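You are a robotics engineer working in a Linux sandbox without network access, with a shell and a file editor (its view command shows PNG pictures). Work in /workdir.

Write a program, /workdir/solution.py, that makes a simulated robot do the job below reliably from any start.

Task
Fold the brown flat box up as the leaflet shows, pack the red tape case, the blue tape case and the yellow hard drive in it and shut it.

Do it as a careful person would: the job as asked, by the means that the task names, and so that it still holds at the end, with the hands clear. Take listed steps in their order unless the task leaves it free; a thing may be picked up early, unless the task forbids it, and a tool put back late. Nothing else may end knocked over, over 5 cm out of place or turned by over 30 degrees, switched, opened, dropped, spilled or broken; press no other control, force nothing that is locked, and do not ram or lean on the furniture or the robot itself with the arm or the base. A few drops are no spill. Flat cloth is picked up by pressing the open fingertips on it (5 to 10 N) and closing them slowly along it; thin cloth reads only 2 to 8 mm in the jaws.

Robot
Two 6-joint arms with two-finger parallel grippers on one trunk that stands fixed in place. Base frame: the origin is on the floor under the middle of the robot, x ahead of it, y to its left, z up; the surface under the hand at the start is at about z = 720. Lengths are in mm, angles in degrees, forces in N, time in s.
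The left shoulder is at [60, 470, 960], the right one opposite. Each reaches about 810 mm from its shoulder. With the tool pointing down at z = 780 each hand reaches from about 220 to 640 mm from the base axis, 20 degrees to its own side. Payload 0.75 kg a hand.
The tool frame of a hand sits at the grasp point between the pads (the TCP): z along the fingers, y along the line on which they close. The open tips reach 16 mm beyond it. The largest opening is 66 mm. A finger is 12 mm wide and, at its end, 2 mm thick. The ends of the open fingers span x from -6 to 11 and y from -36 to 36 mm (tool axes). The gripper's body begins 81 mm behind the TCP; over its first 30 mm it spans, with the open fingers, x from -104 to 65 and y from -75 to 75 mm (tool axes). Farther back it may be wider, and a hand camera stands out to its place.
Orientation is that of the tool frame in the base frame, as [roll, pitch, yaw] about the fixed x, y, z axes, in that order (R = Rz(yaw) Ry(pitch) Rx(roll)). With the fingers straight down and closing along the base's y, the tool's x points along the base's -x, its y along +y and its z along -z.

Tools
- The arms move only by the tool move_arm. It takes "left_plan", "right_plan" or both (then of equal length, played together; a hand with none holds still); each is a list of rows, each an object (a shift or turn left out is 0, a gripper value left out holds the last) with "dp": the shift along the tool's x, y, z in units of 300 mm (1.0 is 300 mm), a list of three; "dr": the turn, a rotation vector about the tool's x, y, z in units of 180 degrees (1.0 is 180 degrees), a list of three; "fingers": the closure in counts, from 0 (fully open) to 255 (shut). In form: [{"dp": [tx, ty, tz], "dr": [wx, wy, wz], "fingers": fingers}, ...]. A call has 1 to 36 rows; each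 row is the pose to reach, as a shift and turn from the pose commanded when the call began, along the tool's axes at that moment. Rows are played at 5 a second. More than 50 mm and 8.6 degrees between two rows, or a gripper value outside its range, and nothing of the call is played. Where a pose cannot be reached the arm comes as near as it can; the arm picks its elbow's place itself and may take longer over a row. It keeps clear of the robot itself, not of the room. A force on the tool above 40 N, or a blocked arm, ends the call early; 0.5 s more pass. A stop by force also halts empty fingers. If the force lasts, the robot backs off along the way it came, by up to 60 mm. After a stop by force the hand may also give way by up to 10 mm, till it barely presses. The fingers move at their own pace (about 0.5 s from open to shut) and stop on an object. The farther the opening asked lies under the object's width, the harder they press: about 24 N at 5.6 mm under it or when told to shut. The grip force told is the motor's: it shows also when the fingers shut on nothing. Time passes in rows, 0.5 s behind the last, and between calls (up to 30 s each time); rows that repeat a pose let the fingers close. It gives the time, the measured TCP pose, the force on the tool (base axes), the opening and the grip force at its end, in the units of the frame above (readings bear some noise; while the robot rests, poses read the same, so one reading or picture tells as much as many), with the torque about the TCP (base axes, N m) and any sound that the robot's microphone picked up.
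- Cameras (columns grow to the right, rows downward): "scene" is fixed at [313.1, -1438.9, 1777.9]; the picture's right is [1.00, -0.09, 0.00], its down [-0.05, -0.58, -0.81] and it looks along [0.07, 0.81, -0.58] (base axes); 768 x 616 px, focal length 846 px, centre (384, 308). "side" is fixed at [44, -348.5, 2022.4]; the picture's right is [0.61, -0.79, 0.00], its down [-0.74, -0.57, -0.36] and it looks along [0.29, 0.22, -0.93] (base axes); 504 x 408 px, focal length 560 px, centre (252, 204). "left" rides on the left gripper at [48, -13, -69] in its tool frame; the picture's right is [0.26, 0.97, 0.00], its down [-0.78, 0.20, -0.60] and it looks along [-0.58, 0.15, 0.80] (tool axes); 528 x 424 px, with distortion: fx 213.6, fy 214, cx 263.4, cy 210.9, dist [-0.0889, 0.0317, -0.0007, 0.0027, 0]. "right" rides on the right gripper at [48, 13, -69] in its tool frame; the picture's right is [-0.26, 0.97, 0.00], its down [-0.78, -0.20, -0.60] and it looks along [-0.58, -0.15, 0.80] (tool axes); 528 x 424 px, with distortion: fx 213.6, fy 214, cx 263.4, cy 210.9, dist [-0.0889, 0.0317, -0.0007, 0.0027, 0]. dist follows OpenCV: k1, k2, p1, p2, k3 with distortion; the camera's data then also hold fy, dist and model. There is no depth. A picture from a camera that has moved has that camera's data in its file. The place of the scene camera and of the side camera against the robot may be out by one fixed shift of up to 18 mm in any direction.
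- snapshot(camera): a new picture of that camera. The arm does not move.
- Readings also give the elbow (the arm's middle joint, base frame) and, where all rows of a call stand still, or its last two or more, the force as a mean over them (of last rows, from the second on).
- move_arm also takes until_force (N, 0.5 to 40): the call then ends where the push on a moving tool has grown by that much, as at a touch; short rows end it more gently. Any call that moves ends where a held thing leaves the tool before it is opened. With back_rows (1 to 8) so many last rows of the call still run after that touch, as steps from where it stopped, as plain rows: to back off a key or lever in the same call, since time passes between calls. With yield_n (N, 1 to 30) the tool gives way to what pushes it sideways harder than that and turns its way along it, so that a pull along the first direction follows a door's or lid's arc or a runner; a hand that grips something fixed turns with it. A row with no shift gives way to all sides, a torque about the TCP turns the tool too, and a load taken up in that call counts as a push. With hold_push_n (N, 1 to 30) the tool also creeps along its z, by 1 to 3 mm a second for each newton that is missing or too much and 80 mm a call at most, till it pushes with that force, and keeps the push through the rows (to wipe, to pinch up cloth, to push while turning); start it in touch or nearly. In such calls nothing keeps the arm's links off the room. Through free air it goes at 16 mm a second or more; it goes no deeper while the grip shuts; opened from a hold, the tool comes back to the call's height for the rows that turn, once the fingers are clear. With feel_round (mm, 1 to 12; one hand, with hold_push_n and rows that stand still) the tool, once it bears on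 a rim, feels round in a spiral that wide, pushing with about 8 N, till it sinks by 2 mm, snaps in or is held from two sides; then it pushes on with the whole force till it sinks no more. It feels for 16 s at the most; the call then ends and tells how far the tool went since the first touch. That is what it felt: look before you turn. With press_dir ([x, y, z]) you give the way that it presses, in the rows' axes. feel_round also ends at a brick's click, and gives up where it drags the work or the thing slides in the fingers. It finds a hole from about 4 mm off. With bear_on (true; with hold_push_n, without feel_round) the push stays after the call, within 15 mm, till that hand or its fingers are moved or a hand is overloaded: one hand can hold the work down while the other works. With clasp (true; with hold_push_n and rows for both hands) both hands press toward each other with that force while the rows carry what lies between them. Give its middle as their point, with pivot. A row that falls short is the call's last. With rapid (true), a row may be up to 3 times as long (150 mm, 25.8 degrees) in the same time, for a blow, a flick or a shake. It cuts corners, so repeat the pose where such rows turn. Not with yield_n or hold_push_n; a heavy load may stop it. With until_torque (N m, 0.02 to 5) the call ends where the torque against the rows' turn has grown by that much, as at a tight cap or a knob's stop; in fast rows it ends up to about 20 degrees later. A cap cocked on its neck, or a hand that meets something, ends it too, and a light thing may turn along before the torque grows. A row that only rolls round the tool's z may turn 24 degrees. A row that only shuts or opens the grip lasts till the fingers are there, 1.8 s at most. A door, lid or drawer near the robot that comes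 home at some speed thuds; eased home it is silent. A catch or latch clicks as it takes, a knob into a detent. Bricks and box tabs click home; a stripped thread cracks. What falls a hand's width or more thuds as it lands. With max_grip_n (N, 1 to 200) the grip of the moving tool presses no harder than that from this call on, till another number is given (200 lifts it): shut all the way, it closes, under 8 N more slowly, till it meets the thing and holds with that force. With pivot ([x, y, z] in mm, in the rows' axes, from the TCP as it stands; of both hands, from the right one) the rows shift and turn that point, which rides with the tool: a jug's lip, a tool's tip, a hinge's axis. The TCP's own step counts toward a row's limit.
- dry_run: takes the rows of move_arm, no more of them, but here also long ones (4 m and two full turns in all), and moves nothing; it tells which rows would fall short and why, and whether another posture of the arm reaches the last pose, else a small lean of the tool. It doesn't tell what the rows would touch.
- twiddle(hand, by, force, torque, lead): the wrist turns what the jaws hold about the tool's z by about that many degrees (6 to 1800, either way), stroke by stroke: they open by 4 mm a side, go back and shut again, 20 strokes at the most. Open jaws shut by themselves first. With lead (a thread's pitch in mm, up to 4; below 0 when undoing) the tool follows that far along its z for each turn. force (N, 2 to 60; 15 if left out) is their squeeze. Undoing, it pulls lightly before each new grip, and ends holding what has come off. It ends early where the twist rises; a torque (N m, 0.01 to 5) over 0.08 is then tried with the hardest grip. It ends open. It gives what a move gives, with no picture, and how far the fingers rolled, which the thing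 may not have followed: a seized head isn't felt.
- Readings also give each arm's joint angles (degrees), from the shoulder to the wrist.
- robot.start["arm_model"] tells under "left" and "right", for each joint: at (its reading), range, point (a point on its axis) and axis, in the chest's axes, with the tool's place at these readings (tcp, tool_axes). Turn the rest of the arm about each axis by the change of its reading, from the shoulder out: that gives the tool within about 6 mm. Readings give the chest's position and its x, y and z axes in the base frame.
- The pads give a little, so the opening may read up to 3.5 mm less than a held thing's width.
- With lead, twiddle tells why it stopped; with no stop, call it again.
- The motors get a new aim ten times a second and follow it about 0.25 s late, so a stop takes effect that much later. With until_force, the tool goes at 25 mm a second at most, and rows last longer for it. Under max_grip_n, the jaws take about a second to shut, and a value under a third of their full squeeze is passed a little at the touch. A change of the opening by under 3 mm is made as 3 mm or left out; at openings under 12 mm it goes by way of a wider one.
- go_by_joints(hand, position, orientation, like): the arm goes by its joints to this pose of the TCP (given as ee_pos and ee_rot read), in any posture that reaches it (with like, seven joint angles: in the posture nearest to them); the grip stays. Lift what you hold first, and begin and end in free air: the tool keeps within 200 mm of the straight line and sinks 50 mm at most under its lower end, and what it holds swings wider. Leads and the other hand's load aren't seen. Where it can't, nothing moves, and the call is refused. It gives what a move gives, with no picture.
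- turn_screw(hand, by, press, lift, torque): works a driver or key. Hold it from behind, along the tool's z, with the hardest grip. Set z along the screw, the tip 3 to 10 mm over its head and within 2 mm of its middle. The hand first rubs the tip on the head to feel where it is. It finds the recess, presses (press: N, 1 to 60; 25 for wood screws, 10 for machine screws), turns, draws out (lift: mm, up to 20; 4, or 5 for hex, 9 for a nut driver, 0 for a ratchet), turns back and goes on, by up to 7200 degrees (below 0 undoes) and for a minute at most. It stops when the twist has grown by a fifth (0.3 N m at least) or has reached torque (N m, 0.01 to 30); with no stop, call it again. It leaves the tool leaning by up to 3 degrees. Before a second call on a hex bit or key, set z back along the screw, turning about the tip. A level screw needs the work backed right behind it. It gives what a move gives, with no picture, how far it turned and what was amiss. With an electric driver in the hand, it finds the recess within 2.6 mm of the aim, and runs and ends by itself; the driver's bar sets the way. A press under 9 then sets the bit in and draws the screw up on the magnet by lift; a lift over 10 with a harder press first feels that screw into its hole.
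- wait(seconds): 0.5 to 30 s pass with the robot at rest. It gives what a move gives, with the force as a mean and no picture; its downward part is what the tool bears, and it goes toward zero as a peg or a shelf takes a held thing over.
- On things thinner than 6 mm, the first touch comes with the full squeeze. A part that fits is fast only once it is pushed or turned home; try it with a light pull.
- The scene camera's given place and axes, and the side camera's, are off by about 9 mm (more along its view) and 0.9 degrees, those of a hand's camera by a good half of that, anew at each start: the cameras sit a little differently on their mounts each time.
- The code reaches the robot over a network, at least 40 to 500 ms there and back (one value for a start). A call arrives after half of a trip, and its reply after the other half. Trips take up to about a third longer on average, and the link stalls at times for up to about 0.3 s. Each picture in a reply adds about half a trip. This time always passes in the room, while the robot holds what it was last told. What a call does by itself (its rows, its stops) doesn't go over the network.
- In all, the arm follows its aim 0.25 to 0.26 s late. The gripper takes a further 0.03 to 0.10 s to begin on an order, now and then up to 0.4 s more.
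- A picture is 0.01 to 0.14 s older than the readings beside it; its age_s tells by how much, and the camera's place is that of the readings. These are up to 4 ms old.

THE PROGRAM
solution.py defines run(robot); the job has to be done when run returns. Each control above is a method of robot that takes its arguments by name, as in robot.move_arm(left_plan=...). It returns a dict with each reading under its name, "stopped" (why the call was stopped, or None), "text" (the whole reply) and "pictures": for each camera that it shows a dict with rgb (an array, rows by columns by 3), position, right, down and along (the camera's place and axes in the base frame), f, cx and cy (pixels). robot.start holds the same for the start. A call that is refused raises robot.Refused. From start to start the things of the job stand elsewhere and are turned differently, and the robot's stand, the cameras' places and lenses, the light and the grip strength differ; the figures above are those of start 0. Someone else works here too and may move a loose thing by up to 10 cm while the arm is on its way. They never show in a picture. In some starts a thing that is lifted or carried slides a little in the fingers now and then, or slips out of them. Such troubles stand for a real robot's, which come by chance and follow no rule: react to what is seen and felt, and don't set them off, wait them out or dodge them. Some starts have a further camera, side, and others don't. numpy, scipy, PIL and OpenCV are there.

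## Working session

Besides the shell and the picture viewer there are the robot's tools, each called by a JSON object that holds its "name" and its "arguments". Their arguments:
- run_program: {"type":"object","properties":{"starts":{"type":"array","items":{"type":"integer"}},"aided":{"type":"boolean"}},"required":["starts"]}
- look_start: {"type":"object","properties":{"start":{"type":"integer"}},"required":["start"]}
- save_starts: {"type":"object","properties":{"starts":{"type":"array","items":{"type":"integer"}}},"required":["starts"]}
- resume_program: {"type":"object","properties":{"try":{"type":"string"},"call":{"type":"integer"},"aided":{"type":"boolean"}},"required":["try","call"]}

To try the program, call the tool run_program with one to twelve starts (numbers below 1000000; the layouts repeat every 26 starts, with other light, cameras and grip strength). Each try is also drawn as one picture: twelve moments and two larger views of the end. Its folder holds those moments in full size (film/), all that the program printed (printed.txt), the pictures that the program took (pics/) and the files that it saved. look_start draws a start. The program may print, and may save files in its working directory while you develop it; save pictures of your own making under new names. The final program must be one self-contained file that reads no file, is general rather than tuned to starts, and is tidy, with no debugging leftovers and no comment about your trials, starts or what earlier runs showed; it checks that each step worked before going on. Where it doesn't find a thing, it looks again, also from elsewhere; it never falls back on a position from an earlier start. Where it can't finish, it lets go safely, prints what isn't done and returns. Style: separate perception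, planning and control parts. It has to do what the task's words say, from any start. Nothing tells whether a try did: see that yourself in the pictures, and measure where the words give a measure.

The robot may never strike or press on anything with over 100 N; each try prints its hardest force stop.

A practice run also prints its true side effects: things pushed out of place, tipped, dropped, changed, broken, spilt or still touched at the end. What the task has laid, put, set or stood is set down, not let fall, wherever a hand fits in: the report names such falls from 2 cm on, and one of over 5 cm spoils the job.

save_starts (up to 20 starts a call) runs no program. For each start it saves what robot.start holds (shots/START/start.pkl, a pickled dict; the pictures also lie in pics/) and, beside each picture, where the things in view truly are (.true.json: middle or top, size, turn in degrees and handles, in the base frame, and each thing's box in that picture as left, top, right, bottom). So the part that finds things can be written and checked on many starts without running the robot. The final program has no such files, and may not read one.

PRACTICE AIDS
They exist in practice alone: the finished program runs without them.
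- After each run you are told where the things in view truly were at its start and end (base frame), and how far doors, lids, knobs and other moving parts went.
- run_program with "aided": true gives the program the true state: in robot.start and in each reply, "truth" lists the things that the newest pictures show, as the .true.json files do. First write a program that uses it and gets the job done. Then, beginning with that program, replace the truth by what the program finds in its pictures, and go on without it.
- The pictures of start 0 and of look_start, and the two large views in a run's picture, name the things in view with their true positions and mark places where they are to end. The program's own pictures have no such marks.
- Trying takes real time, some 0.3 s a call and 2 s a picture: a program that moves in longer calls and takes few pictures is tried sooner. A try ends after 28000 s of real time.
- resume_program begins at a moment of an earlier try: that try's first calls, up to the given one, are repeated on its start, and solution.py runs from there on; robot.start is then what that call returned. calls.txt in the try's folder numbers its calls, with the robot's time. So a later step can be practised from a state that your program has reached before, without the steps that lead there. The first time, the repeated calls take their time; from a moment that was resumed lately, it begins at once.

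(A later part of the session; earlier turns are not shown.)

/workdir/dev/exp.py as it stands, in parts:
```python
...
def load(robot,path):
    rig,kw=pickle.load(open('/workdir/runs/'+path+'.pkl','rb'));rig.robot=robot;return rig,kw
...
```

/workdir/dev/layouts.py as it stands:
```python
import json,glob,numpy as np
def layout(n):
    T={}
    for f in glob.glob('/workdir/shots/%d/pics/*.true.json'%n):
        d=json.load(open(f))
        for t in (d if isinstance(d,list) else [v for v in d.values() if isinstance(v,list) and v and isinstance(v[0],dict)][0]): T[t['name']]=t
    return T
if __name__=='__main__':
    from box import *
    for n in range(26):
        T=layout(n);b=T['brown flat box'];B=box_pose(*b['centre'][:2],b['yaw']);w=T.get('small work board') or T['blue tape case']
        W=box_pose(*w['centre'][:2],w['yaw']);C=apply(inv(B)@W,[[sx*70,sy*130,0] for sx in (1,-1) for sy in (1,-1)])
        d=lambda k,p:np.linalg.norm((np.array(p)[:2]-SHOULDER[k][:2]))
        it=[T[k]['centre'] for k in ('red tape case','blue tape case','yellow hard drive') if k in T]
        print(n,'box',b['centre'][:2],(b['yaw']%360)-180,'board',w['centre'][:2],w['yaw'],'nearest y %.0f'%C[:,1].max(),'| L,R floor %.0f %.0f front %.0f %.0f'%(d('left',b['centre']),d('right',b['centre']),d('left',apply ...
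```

```bash
cd /workdir/dev; cat emu.py e1.py e2.py calib.py see.py; python3 layouts.py
```

```text
"""My own rough physics model of box and arms, with the robot's call interface (design aid only)."""
import mujoco
from clear import *
from ctl import SAG,FRICTION,STIFF,slerp
def fmt(a): return ' '.join('%.6g'%v for v in np.ravel(a))
def crease_len(n):
    _,pt,ax,poly=PANELS[n];poly=np.array(poly,float);ax=np.array(ax,float);nr=np.array([-ax[1],ax[0]])
    on=poly[np.abs((poly-pt)@nr)<1]@ax;return on.max()-on.min()
def xml(place,mu,mut,kc,items):
    meshes=[];M=1e-3
    def panel(n,origin):
        par,pt,ax,poly=PANELS[n];o=np.array([0,0,0.]) if par is None else np.array([pt[0],pt[1],1.5])
        poly=np.array(poly,float)
        if n=='inner': poly=np.array(symmetric([(96.3,-167),(99.1,-126.3)]))
        V=np.array([[x,y,z] for x,y in poly for z in (0,3)])-o;meshes.append('<mesh name="%s" vertex="%s"/>'%(n,fmt(V*M)))
        if par is None: s='<body name="floor" pos="%s" euler="0 0 %g"><freejoint name="box"/>'%(fmt(np.array([place[0],place[1],720])*M),place[2])
        else:
            k=kc*crease_len(n)*M*57.3
            s='<body name="%s" pos="%s"><joint name="%s" axis="%g %g 0" stiffness="%g" damping="%g" armature="2e-5" range="-90 178"/>'%(n,fmt((o-origin)*M),n,ax[0],ax[1],k,k*.03)
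        s+='<geom type="mesh" mesh="%s" density="170" contype="1" conaffinity="3" friction="%g"/>'%(n,mut)
        return s+''.join(panel(c,o) for c,v in PANELS.items() if v[0]==n)+'</body>'
    box=panel('floor',np.zeros(3));arms='';act='';eq=''
    for sg in (1,-1):
        V=[(x,sg*y,16-b) for b,lo,hi in((0,-3.5,8.5),(66,-27,29)) for x in(lo,hi) for y in(.05*b,min(1.6+.42*b,26))]
        meshes.append('<mesh name="f%d" vertex="%s"/>'%(sg,fmt(np.array(V)*M)))
    for side,s in SIGN.items():
        J=lambda i,ax:'<joint name="%s%d" axis="%s" frictionloss="%g" damping="%g" armature="%g" solreffriction=".005 1" solimpfriction=".99 .999 .001"/>'%(side,i,fmt(ax),FRICTION[i]*STIFF[i],STIFF[i]*57.3*.08,STIFF[i]*.05)
        I='<inertial pos="0 0 0" mass=".2" diaginertia="1e-3 1e-3 1e-3"/>';G='contype="2" conaffinity="0" priority="1" friction="%g" condim="4"'%mu
        F=''.join('<body name="%sf%d" gravcomp="1"><inertial pos="0 0 0" mass=".1" diaginertia="1e-4 1e-4 1e-4"/><joint name="%sf%d" type="slide" axis="0 %d 0" range="-.0003 .034" damping="100" armature="1"/><geom name="%sf%d" type="mesh" mesh="f%d" %s/></body>'%(side,g,side,g,g,side,g,g,G) for g in(1,-1))
        hand='<geom name="%srail" type="box" size=".02 .075 .0135" pos="0 0 -.0865" %s/><geom name="%sbracket" type="box" size=".04 .023 .02" pos="-.076 0 -.12" %s/><geom name="%scam" type="box" size=".013 .013 .011" pos=".052 %g -.075" %s/>'%(side,G,side,G,side,.013*s,G)
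        arms+='<body pos="%s" gravcomp="1">%s%s%s<body pos=".06 0 .3" gravcomp="1">%s%s<body pos="0 0 .3" gravcomp="1">%s%s%s%s<body name="%stool" pos="0 0 .1998" gravcomp="1">%s%s%s</body></body></body></body>'%(fmt(SHOULDER[side]*M),I,J(0,[0,0,s]),J(1,[0,1,0]),I,J(2,[0,1,0]),I,J(3,[0,0,s]),J(4,[0,1,0]),J(5,[0,0,s]),side,I,hand,F)
        act+=''.join('<position joint="%s%d" kp="%g"/>'%(side,i,STIFF[i]*57.3) for i in range(6))+'<position joint="%sf1" kp="17000" forcelimited="true" forcerange="-66 66"/>'%side
        eq+='<joint joint1="%sf1" joint2="%sf-1" solref=".005 1" solimp=".99 .999 .001"/>'%(side,side)
    its=''.join('<body name="item%d" pos="%s" euler="0 0 %g"><freejoint/><geom type="box" size="%s" mass=".07" contype="1" conaffinity="3" friction="%g"/></body>'%(i,fmt(np.array(p)*M),yaw,fmt(np.array(sz)*M/2),mut) for i,(p,yaw,sz) in enumerate(items))
    return '<mujoco><compiler angle="degree"/><option timestep=".002" integrator="implicitfast" cone="elliptic" impratio="10" noslip_iterations="2"/><default><geom solref=".005 1" solimp=".97 .995 .001"/></default><asset>%s</asset><worldbody><geom name="table" type="plane" size="2 2 .1" pos="0 0 .72" contype="1" conaffinity="3" friction="%g"/>%s%s%s</worldbody><actuator>%s</actuator><equality>%s</equality></mujoco>'%(''.join(meshes),mut,box,its,arms,act,eq)
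class Emu:
    class Refused(Exception): pass
    def __init__(s,place=(420,-150,180),mu=.9,mut=.4,kc=.045,angles=None,items=(),park=None):
        s.m=mujoco.MjModel.from_xml_string(xml(place,mu,mut,kc,items));s.d=mujoco.MjData(s.m)
        s.adr={n:s.m.joint(n).qposadr[0] for n in HINGES};s.ha=np.array(list(s.adr.values()));s.rho=np.zeros(len(s.ha))
        s.qa={k:np.array([s.m.joint(k+str(i)).qposadr[0] for i in range(6)]) for k in SIGN};s.u={k:7*i for i,k in enumerate(SIGN)}
        s.cmd={};s.qc={};s.qf={};s.want={k:66. for k in SIGN};s.fg={k:66. for k in SIGN};s.limit={k:33. for k in SIGN};s.frames=[];s.film=False;s.latched=False;s.peak=0
        for i,n in enumerate(HINGES): s.rho[i]=(angles or {}).get(n,0);s.d.qpos[s.ha[i]]=np.radians(s.rho[i])
        for k in SIGN:
            s.put(k,ik(k,pose([300,-SIGN[k]*400,1000],np.diag([-1.,1,-1]))))
            for g in(1,-1): s.d.qpos[s.m.joint('%sf%d'%(k,g)).qposadr[0]]=.033
        s.run(.3);s.start=s.reply()
    def put(s,k,q): s.cmd[k]=fk(k,q);s.qc[k]=q.copy();s.qf[k]=q.copy();s.d.qpos[s.qa[k]]=np.radians(q+SAG)
    def angles(s): return dict(zip(HINGES,np.degrees(s.d.qpos[s.ha])))
    def B(s): b=s.d.body('floor');return pose(b.xpos*1e3,b.xmat.reshape(3,3))
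    def gap(s,k): return sum(s.d.qpos[s.m.joint('%sf%d'%(k,g)).qposadr[0]] for g in(1,-1))*1e3
    def force(s,k):
        F=np.zeros(3);f=np.zeros(6)
        for i,c in enumerate(s.d.contact):
            for g,sg in((c.geom1,-1),(c.geom2,1)):
                if s.m.geom(g).name.startswith(k): mujoco.mj_contactForce(s.m,s.d,i,f);F+=sg*c.frame.reshape(3,3).T@f[:3]
        return F
    def run(s,t,to=None):
        n=int(round(t/.02));q0={k:v.copy() for k,v in s.qc.items()}
        for i in range(n):
            for k in SIGN:
                if to and k in to: s.qc[k]=q0[k]+(to[k]-q0[k])*(i+1)/n
                s.qf[k]+=(s.qc[k]-s.qf[k])*.13;s.fg[k]+=np.clip(s.want[k]-s.fg[k],-2.6,2.6)
                s.d.ctrl[s.u[k]:s.u[k]+6]=np.radians(s.qf[k]+SAG);s.d.ctrl[s.u[k]+6]=(s.fg[k]-(6 if s.want[k]<.1 else 0))/2e3
                s.m.actuator_forcerange[s.u[k]+6]=[-2*s.limit[k],66]
            th=np.degrees(s.d.qpos[s.ha]);e=th-s.rho
            s.rho=np.clip(s.rho,np.minimum(.62*th-9,th),np.maximum(.62*th+9+np.maximum(0,.38*th),th))
            s.rho+=np.maximum(.62*th-2-s.rho,0)*.02/9*(e>15)
            s.m.qpos_spring[s.ha]=np.radians(s.rho)
            a=s.angles()
            if not s.latched and abs(a['front']-90)<6 and a['top']+a['inner']>172:
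                s.latched=True
            if s.latched:
                for h in('front','top','inner'): s.m.qpos_spring[s.adr[h]]=np.pi/2;s.m.jnt_stiffness[s.m.joint(h).id]=8.
            mujoco.mj_step(s.m,s.d,10)
            if s.film and int(round(s.d.time/.02))%10==0: s.frames.append((s.d.time,s.d.geom_xpos.copy(),s.d.geom_xmat.copy(),s.angles()))
        s.peak=max(s.peak,*(np.linalg.norm(s.force(k)) for k in SIGN))
    def reply(s,stopped=None):
        r={'t':s.d.time,'stopped':stopped,'text':'','pictures':{}}
        for k in SIGN:
            q=np.degrees(s.d.qpos[s.qa[k]]);T=fk(k,q)
            r.update({k+'_ee_pos':T[:3,3],k+'_ee_rot':rpy(T[:3,:3]),k+'_joint angles':np.insert(q,2,0),k+'_contact_force':s.force(k),k+'_torque':np.zeros(3),k+'_finger_gap':s.gap(k),k+'_grasp_force':abs(s.d.actuator_force[s.u[k]+6])/2})
        B=s.B();r['truth']=[{'name':'box','centre':list(B[:3,3]+[0,0,1.5]),'yaw':round(rpy(B[:3,:3])[2],1),'tilt':int(np.degrees(np.arccos(min(1,B[2,2]))))}]+[{'name':n,'now':v} for n,v in s.angles().items()]
        return r
    def move_arm(s,left_plan=None,right_plan=None,max_grip_n=None,**kw):
        plans={k:p for k,p in(('left',left_plan),('right',right_plan)) if p};base={k:s.cmd[k] for k in plans}
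        for k in plans:
            if max_grip_n: s.limit[k]=min(33,max_grip_n)
        for i in range(len(list(plans.values())[0])):
            to={}
            for k,p in plans.items():
                row=p[i];s.cmd[k]=base[k]@pose(np.array(row['dp'])*300,from_rotvec(np.array(row['dr'])*180));to[k]=ik(k,s.cmd[k],s.qc[k])
                if 'fingers' in row: s.want[k]=66*(1-row['fingers']/255)
            s.run(.2,to)
            for k in plans:
                if np.linalg.norm(s.force(k))>40:
                    for k in plans: q=np.degrees(s.d.qpos[s.qa[k]]);s.qc[k]=q;s.cmd[k]=fk(k,q)
                    s.run(.5);return s.reply('force limit in row %d'%(i+1))
        s.run(.9);return s.reply()
    def go_by_joints(s,hand,position,orientation,like):
        q=np.delete(like,2);s.cmd[hand]=fk(hand,q);s.run(1.,{hand:q});s.run(.8);return s.reply()
    def wait(s,seconds): s.run(seconds);return s.reply()
    def snapshot(s,camera): return {'stopped':None,'text':'','truth':s.reply()['truth'],'pictures':{camera:None}}
    def draw(s,name,view,centre,n=12,scale=2.,size=(330,290),frames=None,cols=4,only=None):
        """view: rows right, up of the picture, in the base frame."""
        frames=frames or s.frames;view=np.array(view,float);tiles=[]
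        for i in np.linspace(0,len(frames)-1,n).round().astype(int):
            t,X,Rm,a=frames[i];im=np.full((size[1],size[0],3),255,'u1');px=lambda P:(((P-centre)@view.T*[1,-1]*scale+np.array(size)/2)*16).astype('i4')
            if abs(view[1][2])>.9: y=px(np.array([[0,0,720.]]))[0,1]//16;cv2.line(im,(0,y),(size[0],y),(150,150,150))
            for g in range(1,s.m.ngeom):
                nm=s.m.geom(g).name or s.m.body(s.m.geom_bodyid[g]).name;hand=nm.startswith(('left','right'))
                if only and not hand and not nm.startswith(only): continue
                if s.m.geom_dataid[g]>=0: m=s.m.geom_dataid[g];V=s.m.mesh_vert[s.m.mesh_vertadr[m]:s.m.mesh_vertadr[m]+s.m.mesh_vertnum[m]]
                else: V=np.array([[x,y,z] for x in(-1,1) for y in(-1,1) for z in(-1,1)])*s.m.geom_size[g]
                cv2.polylines(im,[cv2.convexHull(px((V@Rm[g].reshape(3,3).T+X[g])*1e3))],True,(200,0,0) if hand else (0,140,0) if 'ear' in nm else (0,0,200) if 'wing' in nm else (20,70,130),1,cv2.LINE_AA,4)
            cv2.putText(im,'%.1f '%t+' '.join('%s%.0f'%(k[:2]+k[-1]*(k[-1] in'RL'),v) for k,v in a.items() if abs(v)>3 and (not only or k.startswith(only)))[:50],(2,12),0,.36,(0,0,0));cv2.rectangle(im,(0,0),(size[0]-1,size[1]-1),(0,0,0));tiles.append(im)
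        cv2.imwrite('/workdir/viz/'+name+'.png',np.vstack([np.hstack(tiles[i:i+cols]) for i in range(0,n,cols)]))
from skills import *
from emu import Emu
import time
t0=time.time();robot=Emu((420,-150,-178));robot.film=True;rig=Rig(robot);R='right';A=rig.arm[R];name='sideR';L=43.5
C=crease_frame(true_box(rig),name);C0=C;flip=best_flip(R,lambda s:jaws(C,[0,3],0,50,s));rig.jump(R,up(jaws(C,[0,3],0,50,flip),100))
C,a=lift_flap(rig,R,C,L,flip);set_down_flap(rig,R,C,a,L,flip)
robot.frames=[]
stand_flap(rig,R,crease_frame(true_box(rig),name),L,now(rig,name),flip)
flatten_flap(rig,R,crease_frame(true_box(rig),name),L,now(rig,name),flip)
print(time.time()-t0,rig.t,robot.peak)
robot.draw('a',[C0[:3,0],[0,0,1]],apply(C0,[-10,0,55]),n=20,cols=5,size=(280,260),only=('floor','sideR'))
from skills import *
from emu import Emu
import time,exp
d=lambda a:np.array([np.cos(np.radians(a)),np.sin(np.radians(a))])
def roll_points(f,t,i):
    T=np.array([0,1.5])+42.9*d(f);I=T+6.9*d(f+t);return T,I,I+40.7*d(f+t+i)
def held(C,E,tilt,h,g,flip): return jaws(C,E-h*d(tilt+90),tilt,g,flip)
def close_front(rig,side,C,rest,flip,t0=-40,t1=50,t2=0,h=7,sq=10,push=15,report=report):
    A=rig.arm[side];T,I,E=roll_points(*rest);g=(T-E)@d(t0)+1.5;tot0=sum(rest)
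    P=held(C,E-5*d(t0),t0,h,g+10,flip)
    rig.move(side,P@pose([0,0,-35]),fingers=counts(g+10));rig.move(side,P);rig.settle(side);rig.robot.frames=[]
    rig.grip(side,255,rows=2,max_grip_n=25);report(rig,'grip',side,C);way=[];g=A.gap
    for s in np.linspace(0,1,14)[1:]:
        tot=tot0+(t1-t0)*s;f=rest[0]+(88-rest[0])*min(1,s*1.2);T,I,E=roll_points(f,(tot-f)/2,(tot-f)/2);way.append(held(C,E,t0+(t1-t0)*s,h,g,flip))
    rig.move(side,way,turn=8);report(rig,'rolled',side,C)
    a=E-h*d(t1+90);a[1]=CARD
    rig.move(side,[jaws(C,a,t1,g,flip)]*2,push=[0,0,-push],max_grip_n=sq,fingers=255);report(rig,'planted',side,C)
    way=[]
    for t in np.linspace(t1,t2,12)[1:]:
        a[0]=max(a[0],np.interp(t,[0,30,t1],[-8.5,-14,a[0]]));way.append(jaws(C,a,t,(np.array([1.5,45])-a)@d(t),flip))
    rig.move(side,way,turn=8,hold=1);report(rig,'unrolled',side,C)
    rig.move(side,jaws(C,[-8.5,3],0,10,flip),push=[0,0,-4],fingers=255,hold=3,max_grip_n=200);report(rig,'squeezed',side,C)
ang=dict(front=50,top=50,inner=53,sideR=82,sideL=82,fearR=82,fearL=82,bearR=82,bearL=82)
if __name__=='__main__':
    for i,kw in enumerate((dict(),dict(t0=-33),dict(h=10),dict(sq=20,push=20))):
        robot=Emu((350,-250,-178),angles=ang);robot.film=True;rig=Rig(robot);R='right';A=rig.arm[R]
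        C=crease_frame(true_box(rig),'front');flip=best_flip(R,lambda s:jaws(C,[0,3],0,50,s));rig.jump(R,up(jaws(C,[0,3],0,50,flip),120))
        print(kw)
        try: close_front(rig,R,C,(50,50,53),flip,**kw);print(robot.latched,robot.peak)
        except ValueError as e: print(e)
        if i==0: robot.draw('a',[C[:3,0],[0,0,1]],apply(C,[0,0,50]),n=20,cols=5,size=(280,240),only=('floor','front','top','inner','fearR'))
from see import *
from ctl import *
from clear import *
class Calibration:
    """Joint offsets and camera mounts, fitted to pictures of the flat blank."""
    def __init__(s,start):
        s.mount={k:inv(read_pose(start,k))@cam_pose(start['pictures'][k]) for k in SIGN}
        for k in SIGN: s.mount[k][:3,3]=[48,13*SIGN[k],-69]
        s.mount.update({k:cam_pose(p) for k,p in start['pictures'].items() if k not in SIGN})
        s.shift={k:np.zeros(6) for k in s.mount};s.offset={k:np.zeros(6) for k in SIGN};s.seen=[];s.places=[]
    def camera(s,name,q=None,offset=None,shift=None):
        T=s.mount[name]@delta(s.shift[name] if shift is None else shift)
        return fk(name,q+(s.offset[name] if offset is None else offset))@T if name in SIGN else T
    def add(s,name,q,T,H):
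        C=np.linalg.inv(H+1e-6*np.eye(6))+np.diag(np.repeat([.5,.1] if name in SIGN else [.3,.02],3)**2)
        s.seen.append((name,q,T,np.linalg.cholesky(np.linalg.inv(C)).T,len(s.places)-1))
    def solve(s):
        names=list(s.mount);n=len(names)
        def split(x): return dict(zip(names,x[:6*n].reshape(-1,6))),dict(zip(SIGN,x[6*n:6*n+12].reshape(2,6))),x[6*n+12:].reshape(-1,3)
        spread=np.concatenate([np.repeat([3.5,.35] if k in SIGN else [12,.7],3) for k in names]+[np.full(12,1.5)])
        def res(x):
            shift,offset,places=split(x)
            return np.concatenate([x[:len(spread)]/spread]+[W@twist(inv(box_pose(*places[i])@T)@s.camera(k,q,offset.get(k),shift[k])) for k,q,T,W,i in s.seen])
        x=np.concatenate([s.shift[k] for k in names]+[s.offset[k] for k in SIGN]+s.places)
        r=least_squares(res,x,loss='soft_l1',f_scale=2.)
        s.shift,s.offset,places=split(r.x);s.places=list(places)
        return np.sqrt((r.fun[len(spread):].reshape(-1,6)**2).mean(1))
def survey_poses(side,cal,B,count,other):
    rng=np.random.default_rng(1);found=[];DOWN=np.diag([-1.,1,-1]);p=other
    for _ in range(1500):
        pos=[rng.uniform(300,450),B[1,3]+SIGN[side]*-rng.uniform(-60,220),rng.uniform(850,940)]
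        R=from_rotvec([SIGN[side]*rng.uniform(-15,50),rng.uniform(-25,15),0])@rz(rng.uniform(-90,90))@DOWN
        q=reachable(side,pose(pos,R),12.)
        if q is None or q[4]<20 or abs(q[3])>80: continue
        P,r=arm_points(side,q,66)
        if P[:,0].max()>560 or (block_distance(P,*STAND)-r).min()<30: continue
        uv,z=project(p,inv(B)@cal.camera(side,q),EDGE_P)
        n=(in_view(p,uv,z,15)&(uv[:,1]<190+110*(abs(uv[:,0]-263)<70))).sum()
        found.append((n,q))
        if len(found)>300: break
    found.sort(key=lambda f:-f[0]);Q=np.array([q for n,q in found[:max(len(found)//3,count)]]);w=np.array([2,2,2,1.5,1.5,1]);chosen=[Q[0]]
    while len(chosen)<count: chosen.append(Q[np.min([np.linalg.norm((Q-c)*w,axis=1) for c in chosen],0).argmax()])
    return sorted(chosen,key=lambda q:q[5])
PARK={k:pose([300,-SIGN[k]*400,1000],np.diag([-1.,1,-1])) for k in SIGN}
def calibrate(rig,start,count=7):
    cal=Calibration(start);x,y,yaw,sc=find_blank([(p,cam_pose(p)) for p in start['pictures'].values()]);cal.places.append(np.array([x,y,yaw],float))
    def take(name,p=None):
        p=p or rig.look(name);q=rig.arm[name].q.copy() if name in SIGN else None
        T,H,n=Picture(p).fit_blank(inv(box_pose(*cal.places[-1]))@cal.camera(name,q))
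        if n>50: cal.add(name,q,T,H);cal.solve()
        return n
    take('right',start['pictures']['right'])
    rig.jump('right',PARK['right'])
    for side in ('left','right'):
        ns=[]
        for q in survey_poses(side,cal,box_pose(*cal.places[-1]),count,start['pictures'][side]):
            rig.jump(side,fk(side,q),q);ns.append(take(side))
        print(side,ns)
        if side=='left':
            rig.jump(side,PARK[side]);print([take(k) for k in cal.mount if k not in SIGN])
    print('res',cal.solve().round(1));print('place',cal.places,'\noffset',cal.offset,'\nshift',cal.shift)
    for k in SIGN: rig.arm[k].offset=cal.offset[k]
    return cal
from box import *
from scipy.optimize import least_squares
from scipy.ndimage import map_coordinates
EDGE_P,EDGE_N=blank_edge()
def delta(x): return pose(x[:3],from_rotvec(x[3:6]))
def twist(T): return np.r_[T[:3,3],rotvec(T[:3,:3])]
def cardness(rgb):
    rgb=rgb.astype('f4');r,g,b=rgb[...,0],rgb[...,1],rgb[...,2]
    warm=np.clip(((r-b)/(r+30)-.13)/.12,0,1)*np.clip(((g-b)/np.maximum(r-b,1)-.25)/.15,0,1)
    return warm*np.clip((r-50)/50,0,1)
def in_view(p,uv,z,m=0):
    h,w=p['rgb'].shape[:2];return (z>15)&(uv[...,0]>=m)&(uv[...,0]<w-m)&(uv[...,1]>=m)&(uv[...,1]<h-m)
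def find_blank(views,res=5.):
    """Coarse place of the flat blank from (picture, camera pose) pairs: x, y, yaw, score."""
    xs=np.arange(-100,1050,res);ys=np.arange(-850,650,res);X,Y=np.meshgrid(xs,ys,indexing='ij')
    G=np.stack([X,Y,np.full_like(X,TABLE+CARD)],-1);total=np.zeros(X.shape,'f4');weight=np.zeros(X.shape,'f4')
    for p,T in views:
        uv,z=project(p,T,G);rgb=cv2.remap(cv2.blur(p['rgb'],(3,3)),uv[...,0].astype('f4'),uv[...,1].astype('f4'),cv2.INTER_LINEAR)
        w=in_view(p,uv,z)*np.where(rgb.max(2)<45,.25,1.)
        total+=w*(2*cardness(rgb)-1);weight+=w
    score=(total/np.maximum(weight,1)).astype('f4')
    k=np.arange(-66,67)*res;K=np.stack([*np.meshgrid(k,k,indexing='ij'),np.zeros((133,133))],-1);best=(-9,)
    for yaw in range(0,360,4):
        m=on_blank(K@rz(yaw)).astype('u1');ring=cv2.dilate(m,np.ones((11,11),'u1'))-m
        c=cv2.filter2D(score,-1,(m/m.sum()-ring/ring.sum()).astype('f4'),borderType=cv2.BORDER_CONSTANT)
        i,j=np.unravel_index(c.argmax(),c.shape)
        if c[i,j]>best[0]: best=(float(c[i,j]),xs[i],ys[j],yaw)
    return best[1],best[2],best[3],best[0]
class Picture:
    def __init__(s,p):
        s.p=p;rgb=cv2.GaussianBlur(p['rgb'].astype('f4'),(0,0),.8)
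        s.lum=.6*rgb[...,0]+.4*rgb[...,1];s.warm=(rgb[...,0]-rgb[...,2])/(rgb.sum(2)+30)
    def outline(s,T,P,N,reach):
        """Where the bright card ends near the points P, searched along their normals in the picture."""
        uv,z=project(s.p,T,P);t=project(s.p,T,P+np.cross([0,0,1],N))[0]-uv
        n=np.c_[t[:,1],-t[:,0]]/(np.linalg.norm(t,axis=1)[:,None]+1e-9);n*=np.sign(((project(s.p,T,P+N)[0]-uv)*n).sum(1))[:,None]
        k=np.arange(-reach,reach+.01,.5);Q=uv[:,None]+k[None,:,None]*n[:,None]
        f=lambda im,o:map_coordinates(im,[Q[...,1]+o*n[:,None,1],Q[...,0]+o*n[:,None,0]],order=1,mode='nearest')
        g=f(s.lum,-.75)-f(s.lum,.75);a,b=f(s.lum,-3),f(s.lum,3.5)
        ok=(f(s.warm,-3)>.06)&(b>.13*a)&(b<.75*a)
        i=np.clip((g*ok).argmax(1),1,len(k)-2);r=np.arange(len(P));g0,g1,g2=g[r,i-1],g[r,i],g[r,i+1]
        sub=np.clip((g0-g2)/(2*np.minimum(g0-2*g1+g2,-1e-6)),-1,1)*.5
        return uv+(k[i]+sub)[:,None]*n,n,ok[r,i]&(g1>10)&in_view(s.p,uv,z,6)
    def fit_blank(s,T,reaches=(30,20,12,6,3,2.5),slack=(30,5)):
        """Camera pose in the blank's frame, its information matrix and the number of outline points that agree."""
        T0=T;prior=1/np.repeat(slack,3)
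        for reach in reaches:
            m,n,g=s.outline(T,EDGE_P,EDGE_N,reach)
            if g.sum()<20: return T,np.zeros((6,6)),0
            res=lambda x:((project(s.p,T@delta(x),EDGE_P[g])[0]-m[g])*n[g]).sum(1)
            for _ in range(4):
                r=res(np.zeros(6));J=np.array([res(d)-r for d in np.eye(6)*1e-3]).T*1e3
                w=1/(1+(r/(reach/5))**2)/(reach/5)**2;H=J.T@(J*w[:,None])
                T=T@delta(-np.linalg.solve(H+np.diag(prior**2),J.T@(w*r)+prior**2*twist(inv(T0)@T)))
        return T,H/8,int((np.abs(res(np.zeros(6)))<.8).sum())
0 box [446.0, -185.0] -1.0 board [435.0, 192.0] 160.0 nearest y -231 | L,R floor 760 480 front 661 561 items L [497, 466, 450] R [677, 760, 845]
1 box [421.0, -96.0] -6.0 board [398.0, 281.0] 25.0 nearest y -225 | L,R floor 671 520 front 582 619 items L [323, 387, 458] R [881, 823, 770]
2 box [514.0, -208.0] 8.0 board [498.0, 166.0] -40.0 nearest y -234 | L,R floor 816 524 front 710 580 items L [546, 533, 531] R [857, 772, 687]
3 box [396.0, -86.0] -15.0 board [498.0, 284.0] 68.0 nearest y -298 | L,R floor 650 510 front 573 620 items L [391, 475, 560] R [863, 871, 887]
4 box [410.0, -228.0] -22.0 board [301.0, 90.0] 11.0 nearest y -107 | L,R floor 781 426 front 707 530 items L [372, 449, 529] R [681, 609, 540]
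5 box [481.0, -235.0] -26.0 board [405.0, 170.0] -158.0 nearest y -192 | L,R floor 821 482 front 762 585 items L [534, 457, 383] R [675, 727, 783]
6 box [449.0, -180.0] -9.0 board [384.0, 161.0] -129.0 nearest y -201 | L,R floor 758 485 front 670 577 items L [532, 447, 363] R [696, 709, 731]
7 box [438.0, -79.0] 5.0 board [364.0, 223.0] -106.0 nearest y -195 | L,R floor 667 544 front 565 629 items L [471, 391, 315] R [773, 756, 749]
8 box [451.0, -119.0] 2.0 board [402.0, 225.0] -114.0 nearest y -226 | L,R floor 707 525 front 608 609 items L [504, 420, 338] R [782, 774, 776]
9 box [410.0, -17.0] 9.0 board [356.0, 306.0] 142.0 nearest y -188 | L,R floor 600 572 front 495 661 items L [335, 338, 362] R [750, 830, 912]
10 box [404.0, -102.0] -14.0 board [366.0, 239.0] -114.0 nearest y -230 | L,R floor 667 504 front 589 611 items L [467, 383, 301] R [775, 772, 778]
11 box [420.0, -126.0] -25.0 board [358.0, 161.0] 72.0 nearest y -149 | L,R floor 696 498 front 637 611 items L [357, 429, 505] R [692, 697, 713]
12 box [440.0, -154.0] -4.0 board [315.0, 155.0] 149.0 nearest y -152 | L,R floor 731 494 front 637 584 items L [441, 405, 384] R [590, 675, 759]
13 box [444.0, -167.0] 8.0 board [557.0, 186.0] 100.0 nearest y -259 | L,R floor 744 489 front 635 559 items L [509, 572, 639] R [763, 823, 886]
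14 box [405.0, -250.0] -30.0 board [384.0, 89.0] -118.0 nearest y -209 | L,R floor 798 409 front 737 519 items L [580, 500, 423] R [654, 646, 647]
15 box [462.0, -174.0] 9.0 board [418.0, 149.0] 176.0 nearest y -183 | L,R floor 759 499 front 650 565 items L [535, 480, 433] R [639, 715, 792]
16 box [397.0, -71.0] -7.0 board [464.0, 240.0] 113.0 nearest y -191 | L,R floor 637 522 front 549 626 items L [418, 464, 520] R [751, 816, 885]
17 box [400.0, -77.0] 2.0 board [521.0, 272.0] 28.0 nearest y -197 | L,R floor 644 520 front 543 613 items L [438, 501, 570] R [919, 873, 834]
18 box [491.0, -222.0] -16.0 board [435.0, 157.0] 35.0 nearest y -213 | L,R floor 815 497 front 740 589 items L [407, 488, 570] R [769, 730, 699]
19 box [489.0, -257.0] 11.0 board [510.0, 73.0] -92.0 nearest y -222 | L,R floor 844 479 front 732 524 items L [667, 600, 537] R [760, 705, 656]
20 box [404.0, -31.0] 1.0 board [374.0, 319.0] -177.0 nearest y -218 | L,R floor 608 558 front 512 655 items L [396, 348, 315] R [772, 849, 927]
21 box [463.0, -100.0] 4.0 board [497.0, 214.0] 11.0 nearest y -173 | L,R floor 698 547 front 599 629 items L [454, 506, 566] R [874, 811, 751]
22 box [468.0, -128.0] 7.0 board [428.0, 230.0] 24.0 nearest y -215 | L,R floor 724 532 front 620 606 items L [371, 439, 512] R [846, 790, 740]
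23 box [413.0, -169.0] -13.0 board [362.0, 172.0] 178.0 nearest y -180 | L,R floor 730 464 front 646 565 items L [485, 424, 372] R [632, 709, 788]
24 box [390.0, -127.0] -29.0 board [347.0, 173.0] -109.0 nearest y -150 | L,R floor 682 476 front 627 593 items L [490, 413, 339] R [717, 704, 702]
25 box [446.0, -188.0] -21.0 board [367.0, 132.0] -91.0 nearest y -160 | L,R floor 763 478 front 694 582 items L [518, 456, 403] R [716, 675, 642]
```

View /workdir/start0/pics/000_scene.png

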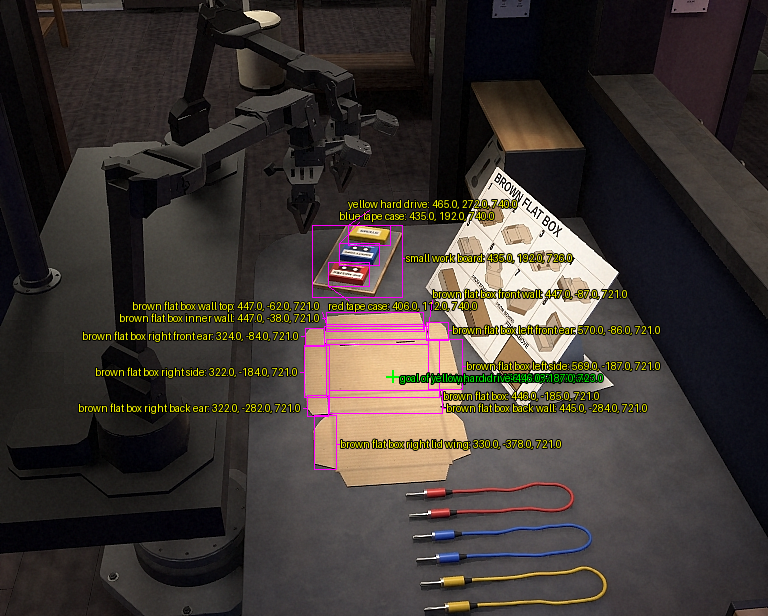

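```bash
cd /workdir; ls viz runs; cat dev/t_leaf.py; cat dev/last.sh; cat solution.py; nproc; free -g
```

```text
runs:
003_start20
004_start20
005_start20
006_start20
007_start17
008_start17
009_start17
010_start17
011_start17
012_start17
013_start17
014_start17
015_start17
016_start17

viz:
a.png
leaf.png
scenes0.png
scenes1.png
scenes2.png
scenes3.png
scenes4.png
from see import *
import pickle,json
np.set_printoptions(precision=1,suppress=True,linewidth=200)
def quad(p):
    rgb=cv2.GaussianBlur(p['rgb'],(0,0),1).astype('f4');r,g,b=rgb[...,0],rgb[...,1],rgb[...,2]
    m=((r>130)&((r-b)/r<.27)).astype('u1');m=cv2.morphologyEx(m,cv2.MORPH_OPEN,np.ones((3,3)))
    m=cv2.morphologyEx(m,cv2.MORPH_CLOSE,np.ones((5,5)))
    cs,_=cv2.findContours(m,cv2.RETR_EXTERNAL,cv2.CHAIN_APPROX_NONE);c=max(cs,key=cv2.contourArea);h=cv2.convexHull(c)
    return cv2.approxPolyDP(h,8,True)[:,0].astype(float)
for s in (2,5,13,15,16,21,23,0,3,7,10,18):
    d=pickle.load(open(f'../shots/{s}/start.pkl','rb'));T={}
    for t in json.load(open(f'../shots/{s}/pics/000_side.true.json'))['things']: T[t['name']]=t
    b=T['brown flat box'];B=box_pose(*b['centre'][:2],b['yaw'])
    p=d['pictures']['side'];Tc,H,n=Picture(p).fit_blank(inv(B)@cam_pose(p));q=quad(p)
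    p2=d['pictures']['scene'];Tc2,H,n=Picture(p2).fit_blank(inv(B)@cam_pose(p2));q2=quad(p2)
    def ray(p,T,u): return T[:3,3],unit(T[:3,:3]@[(u[0]+.5-p['cx'])/p['f'],(u[1]+.5-p['cy'])/p['f'],1])
    unit=lambda v:v/np.linalg.norm(v);out=[]
    for u in q:
        best=[]
        for v in q2:
            (a,da),(c,dc)=ray(p,B@Tc,u),ray(p2,B@Tc2,v);t=np.linalg.lstsq(np.c_[da,-dc],c-a,rcond=None)[0];X=a+da*t[0];Y=c+dc*t[1]
            if 700<X[2]<1100: best.append((np.linalg.norm(X-Y),(X+Y)/2))
        if best and min(best,key=lambda z:z[0])[0]<10: out.append(min(best,key=lambda z:z[0])[1])
    print(s,b['centre'][:2],b['yaw'],len(q),len(q2),*[o.round(0) for o in out])
#!/bin/bash
d=$(ls -d /workdir/runs/* | tail -${1:-1} | head -1); echo $d; grep -v '^ *$' $d/printed.txt | cut -c1-${2:-260}
import sys; sys.path.insert(0,'/workdir/dev')
from skills import *
@guard
def run(robot):
    rig,kw=load(robot,'007_start17/cal');cal=kw['cal'];R='right';A=rig.arm[R]
    for name,L,along in (('sideR',43.5,0),('sideL',43.5,30),('wingR',35.6,205),('wingL',35.6,205),('tuck',36.7,0)):
        print('---',name);cf=lambda:crease_frame(true_box(rig),name,along)
        C=cf();flip=best_flip(R,lambda s:jaws(C,[0,3],0,50,s));rig.jump(R,up(jaws(C,[0,3],0,50,flip),90))
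        C,a=lift_flap(rig,R,C,L,flip);set_down_flap(rig,R,C,a,L,flip)
        if now(rig,name)<10: continue
        stand_flap(rig,R,cf(),L,now(rig,name),flip)
        if now(rig,name)<40: continue
        flatten_flap(rig,R,cf(),L,now(rig,name),flip)
        save(rig,name,cal=cal)
2
               total        used        free      shared  buff/cache   available
Mem:               3           0           3           0           0           3
Swap:              0           0           0
```

View /workdir/viz/leaf.png

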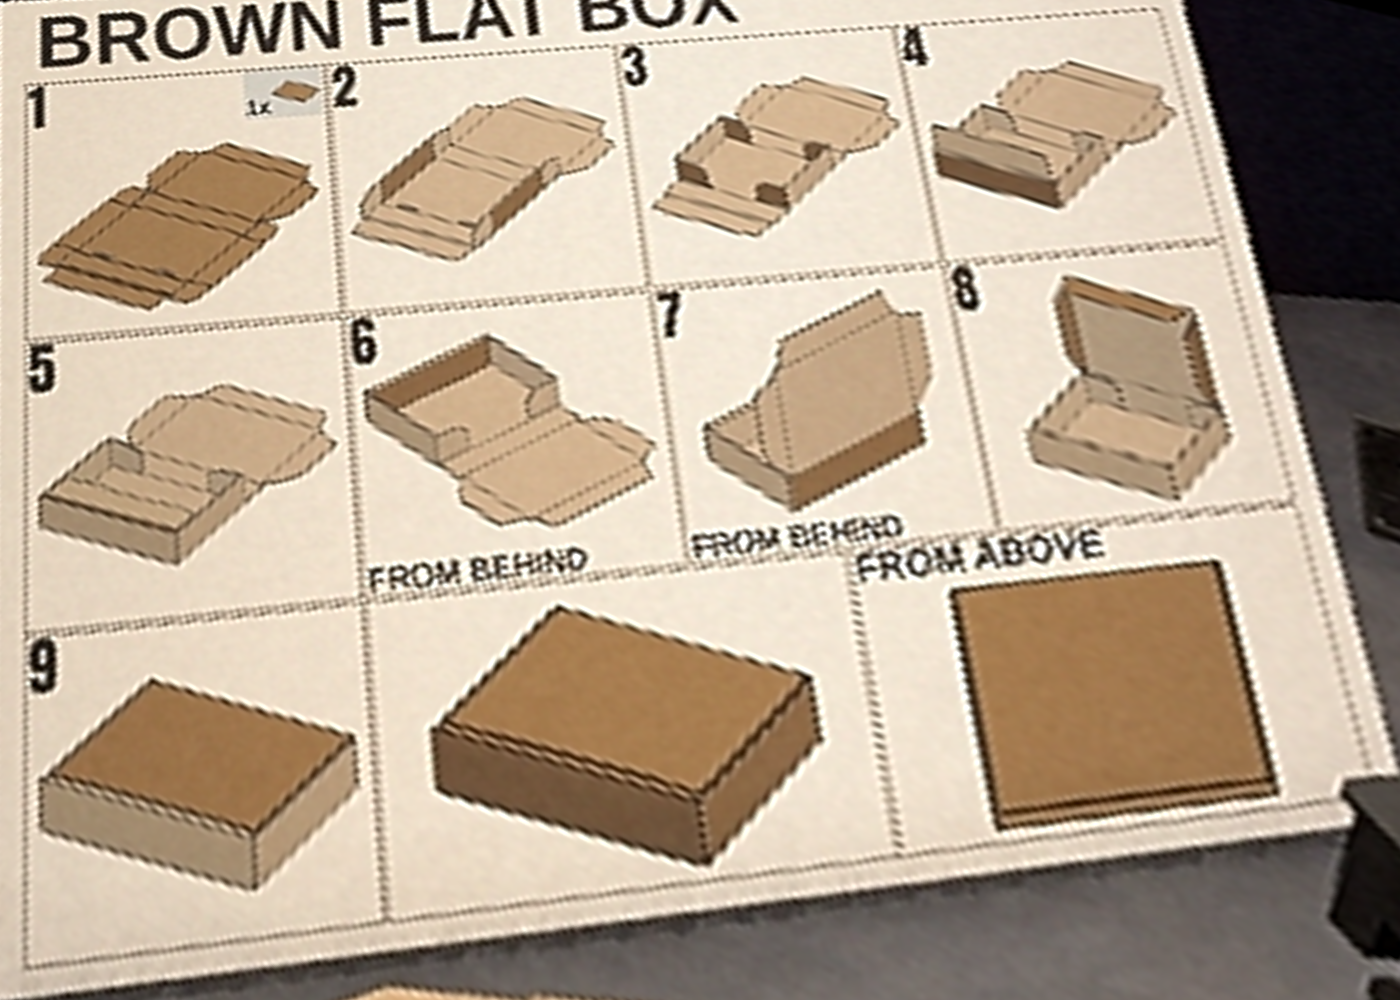

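```bash
cd /workdir; cat start0/pics/000_side.true.json | python3 -c "
import json,sys
d=json.load(sys.stdin)
for t in d['things']: print(t)
print({k:v for k,v in d.items() if k!='things'})"
```

```text
cat: start0/pics/000_side.true.json: No such file or directory
Traceback (most recent call last):
  File "<string>", line 3, in <module>
    d=json.load(sys.stdin)
json.decoder.JSONDecodeError: Expecting value: line 1 column 1 (char 0)
```

```bash
cd /workdir; cat shots/0/pics/000_side.true.json | python3 -c "
import json,sys
d=json.load(sys.stdin)
for t in d['things']: print(t)
print({k:v for k,v in d.items() if k!='things'})"; ls runs/016_start17; tail -5 runs/016_start17/calls.txt | cut -c1-300
```

```text
{'name': 'brown flat box', 'centre': [446.0, -185.0, 721.0], 'size': [203.0, 153.0, 3.0], 'yaw': 179.0, 'tilt': 0, 'foot_top_z': [720.0, 723.0], 'box': [254, 200, 348, 295]}
{'name': 'red tape case', 'centre': [406.0, 112.0, 740.0], 'size': [79.0, 54.0, 16.0], 'yaw': 160.0, 'tilt': 0, 'foot_top_z': [732.0, 748.0], 'box': [175, 173, 213, 206]}
{'name': 'brown flat box inside', 'top': [446.0, -187.0, 723.0], 'size': [176.0, 116.0], 'yaw': 179.0}
{'name': 'blue tape case', 'centre': [435.0, 192.0, 740.0], 'size': [79.0, 54.0, 16.0], 'yaw': 160.0, 'tilt': 0, 'foot_top_z': [732.0, 748.0], 'box': [158, 150, 196, 180]}
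{'name': 'yellow hard drive', 'centre': [465.0, 272.0, 740.0], 'size': [90.0, 48.0, 16.0], 'yaw': 160.0, 'tilt': 0, 'foot_top_z': [732.0, 748.0], 'box': [142, 133, 180, 154]}
{'name': 'small work board', 'centre': [435.0, 192.0, 726.0], 'size': [140.0, 260.0, 12.0], 'yaw': 160.0, 'tilt': 0, 'foot_top_z': [720.0, 732.0], 'box': [130, 123, 227, 220]}
{'name': 'brown flat box inner wall', 'centre': [447.0, -38.0, 721.0], 'handles': [[447.0, -25.0, 721.0]], 'moves': 'turns', 'axis': [1.0, -0.01, 0.0], 'pivot': [447.0, -59.0, 721.0], 'now': 0.0, 'shut_open': [90.0, 0.0], 'box': [221, 182, 268, 247]}
{'name': 'brown flat box wall top', 'centre': [447.0, -62.0, 721.0], 'moves': 'turns', 'axis': [1.0, -0.01, 0.0], 'pivot': [447.0, -66.0, 721.0], 'now': -0.0, 'shut_open': [90.0, 0.0]}
{'name': 'brown flat box right side', 'centre': [322.0, -184.0, 721.0], 'moves': 'turns', 'axis': [0.01, 1.0, 0.0], 'pivot': [344.0, -184.0, 721.0], 'now': 0.0, 'shut_open': [90.0, 0.0], 'box': [238, 265, 273, 303]}
{'name': 'brown flat box front wall', 'centre': [447.0, -87.0, 721.0], 'moves': 'turns', 'axis': [1.0, -0.01, 0.0], 'pivot': [446.0, -109.0, 721.0], 'now': -0.0, 'shut_open': [90.0, 0.0], 'box': [234, 195, 298, 260]}
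{'name': 'brown flat box right front ear', 'centre': [324.0, -84.0, 721.0], 'handles': [[328.0, -63.0, 721.0]], 'moves': 'turns', 'axis': [1.0, -0.01, 0.0], 'pivot': [323.0, -111.0, 721.0], 'now': -0.0, 'shut_open': [90.0, 0.0], 'box': [223, 250, 247, 275]}
{'name': 'brown flat box right back ear', 'centre': [322.0, -282.0, 721.0], 'handles': [[326.0, -300.0, 721.0]], 'moves': 'turns', 'axis': [-1.0, 0.01, 0.0], 'pivot': [321.0, -257.0, 721.0], 'now': 0.0, 'shut_open': [90.0, 0.0], 'box': [306, 307, 315, 320]}
{'name': 'brown flat box back wall', 'centre': [445.0, -284.0, 721.0], 'moves': 'turns', 'axis': [-1.0, 0.01, 0.0], 'pivot': [445.0, -262.0, 721.0], 'now': -0.0, 'shut_open': [90.0, 0.0], 'box': [303, 236, 363, 312]}
{'name': 'brown flat box left front ear', 'centre': [570.0, -86.0, 721.0], 'handles': [[561.0, -65.0, 721.0]], 'moves': 'turns', 'axis': [1.0, -0.01, 0.0], 'pivot': [570.0, -113.0, 721.0], 'now': -0.0, 'shut_open': [90.0, 0.0], 'box': [294, 187, 309, 200]}
{'name': 'brown flat box right lid wing', 'centre': [330.0, -378.0, 721.0], 'handles': [[319.0, -387.0, 721.0]], 'moves': 'turns', 'axis': [0.01, 1.0, 0.0], 'pivot': [346.0, -376.0, 721.0], 'now': 0.0, 'shut_open': [90.0, 0.0], 'box': [316, 312, 364, 356]}
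{'name': 'brown flat box left side', 'centre': [569.0, -187.0, 721.0], 'moves': 'turns', 'axis': [-0.01, -1.0, 0.0], 'pivot': [547.0, -186.0, 721.0], 'now': 0.0, 'shut_open': [90.0, 0.0], 'box': [299, 189, 357, 235]}
{'time_s': 0.0}
calls.txt
film
film.png
pics
printed.txt
sideR.pkl
solution.py
67 100.2 s move_arm
68 102.1 s move_arm
69 103.0 s move_arm
70 104.1 s move_arm
71 104.2 s snapshot
```

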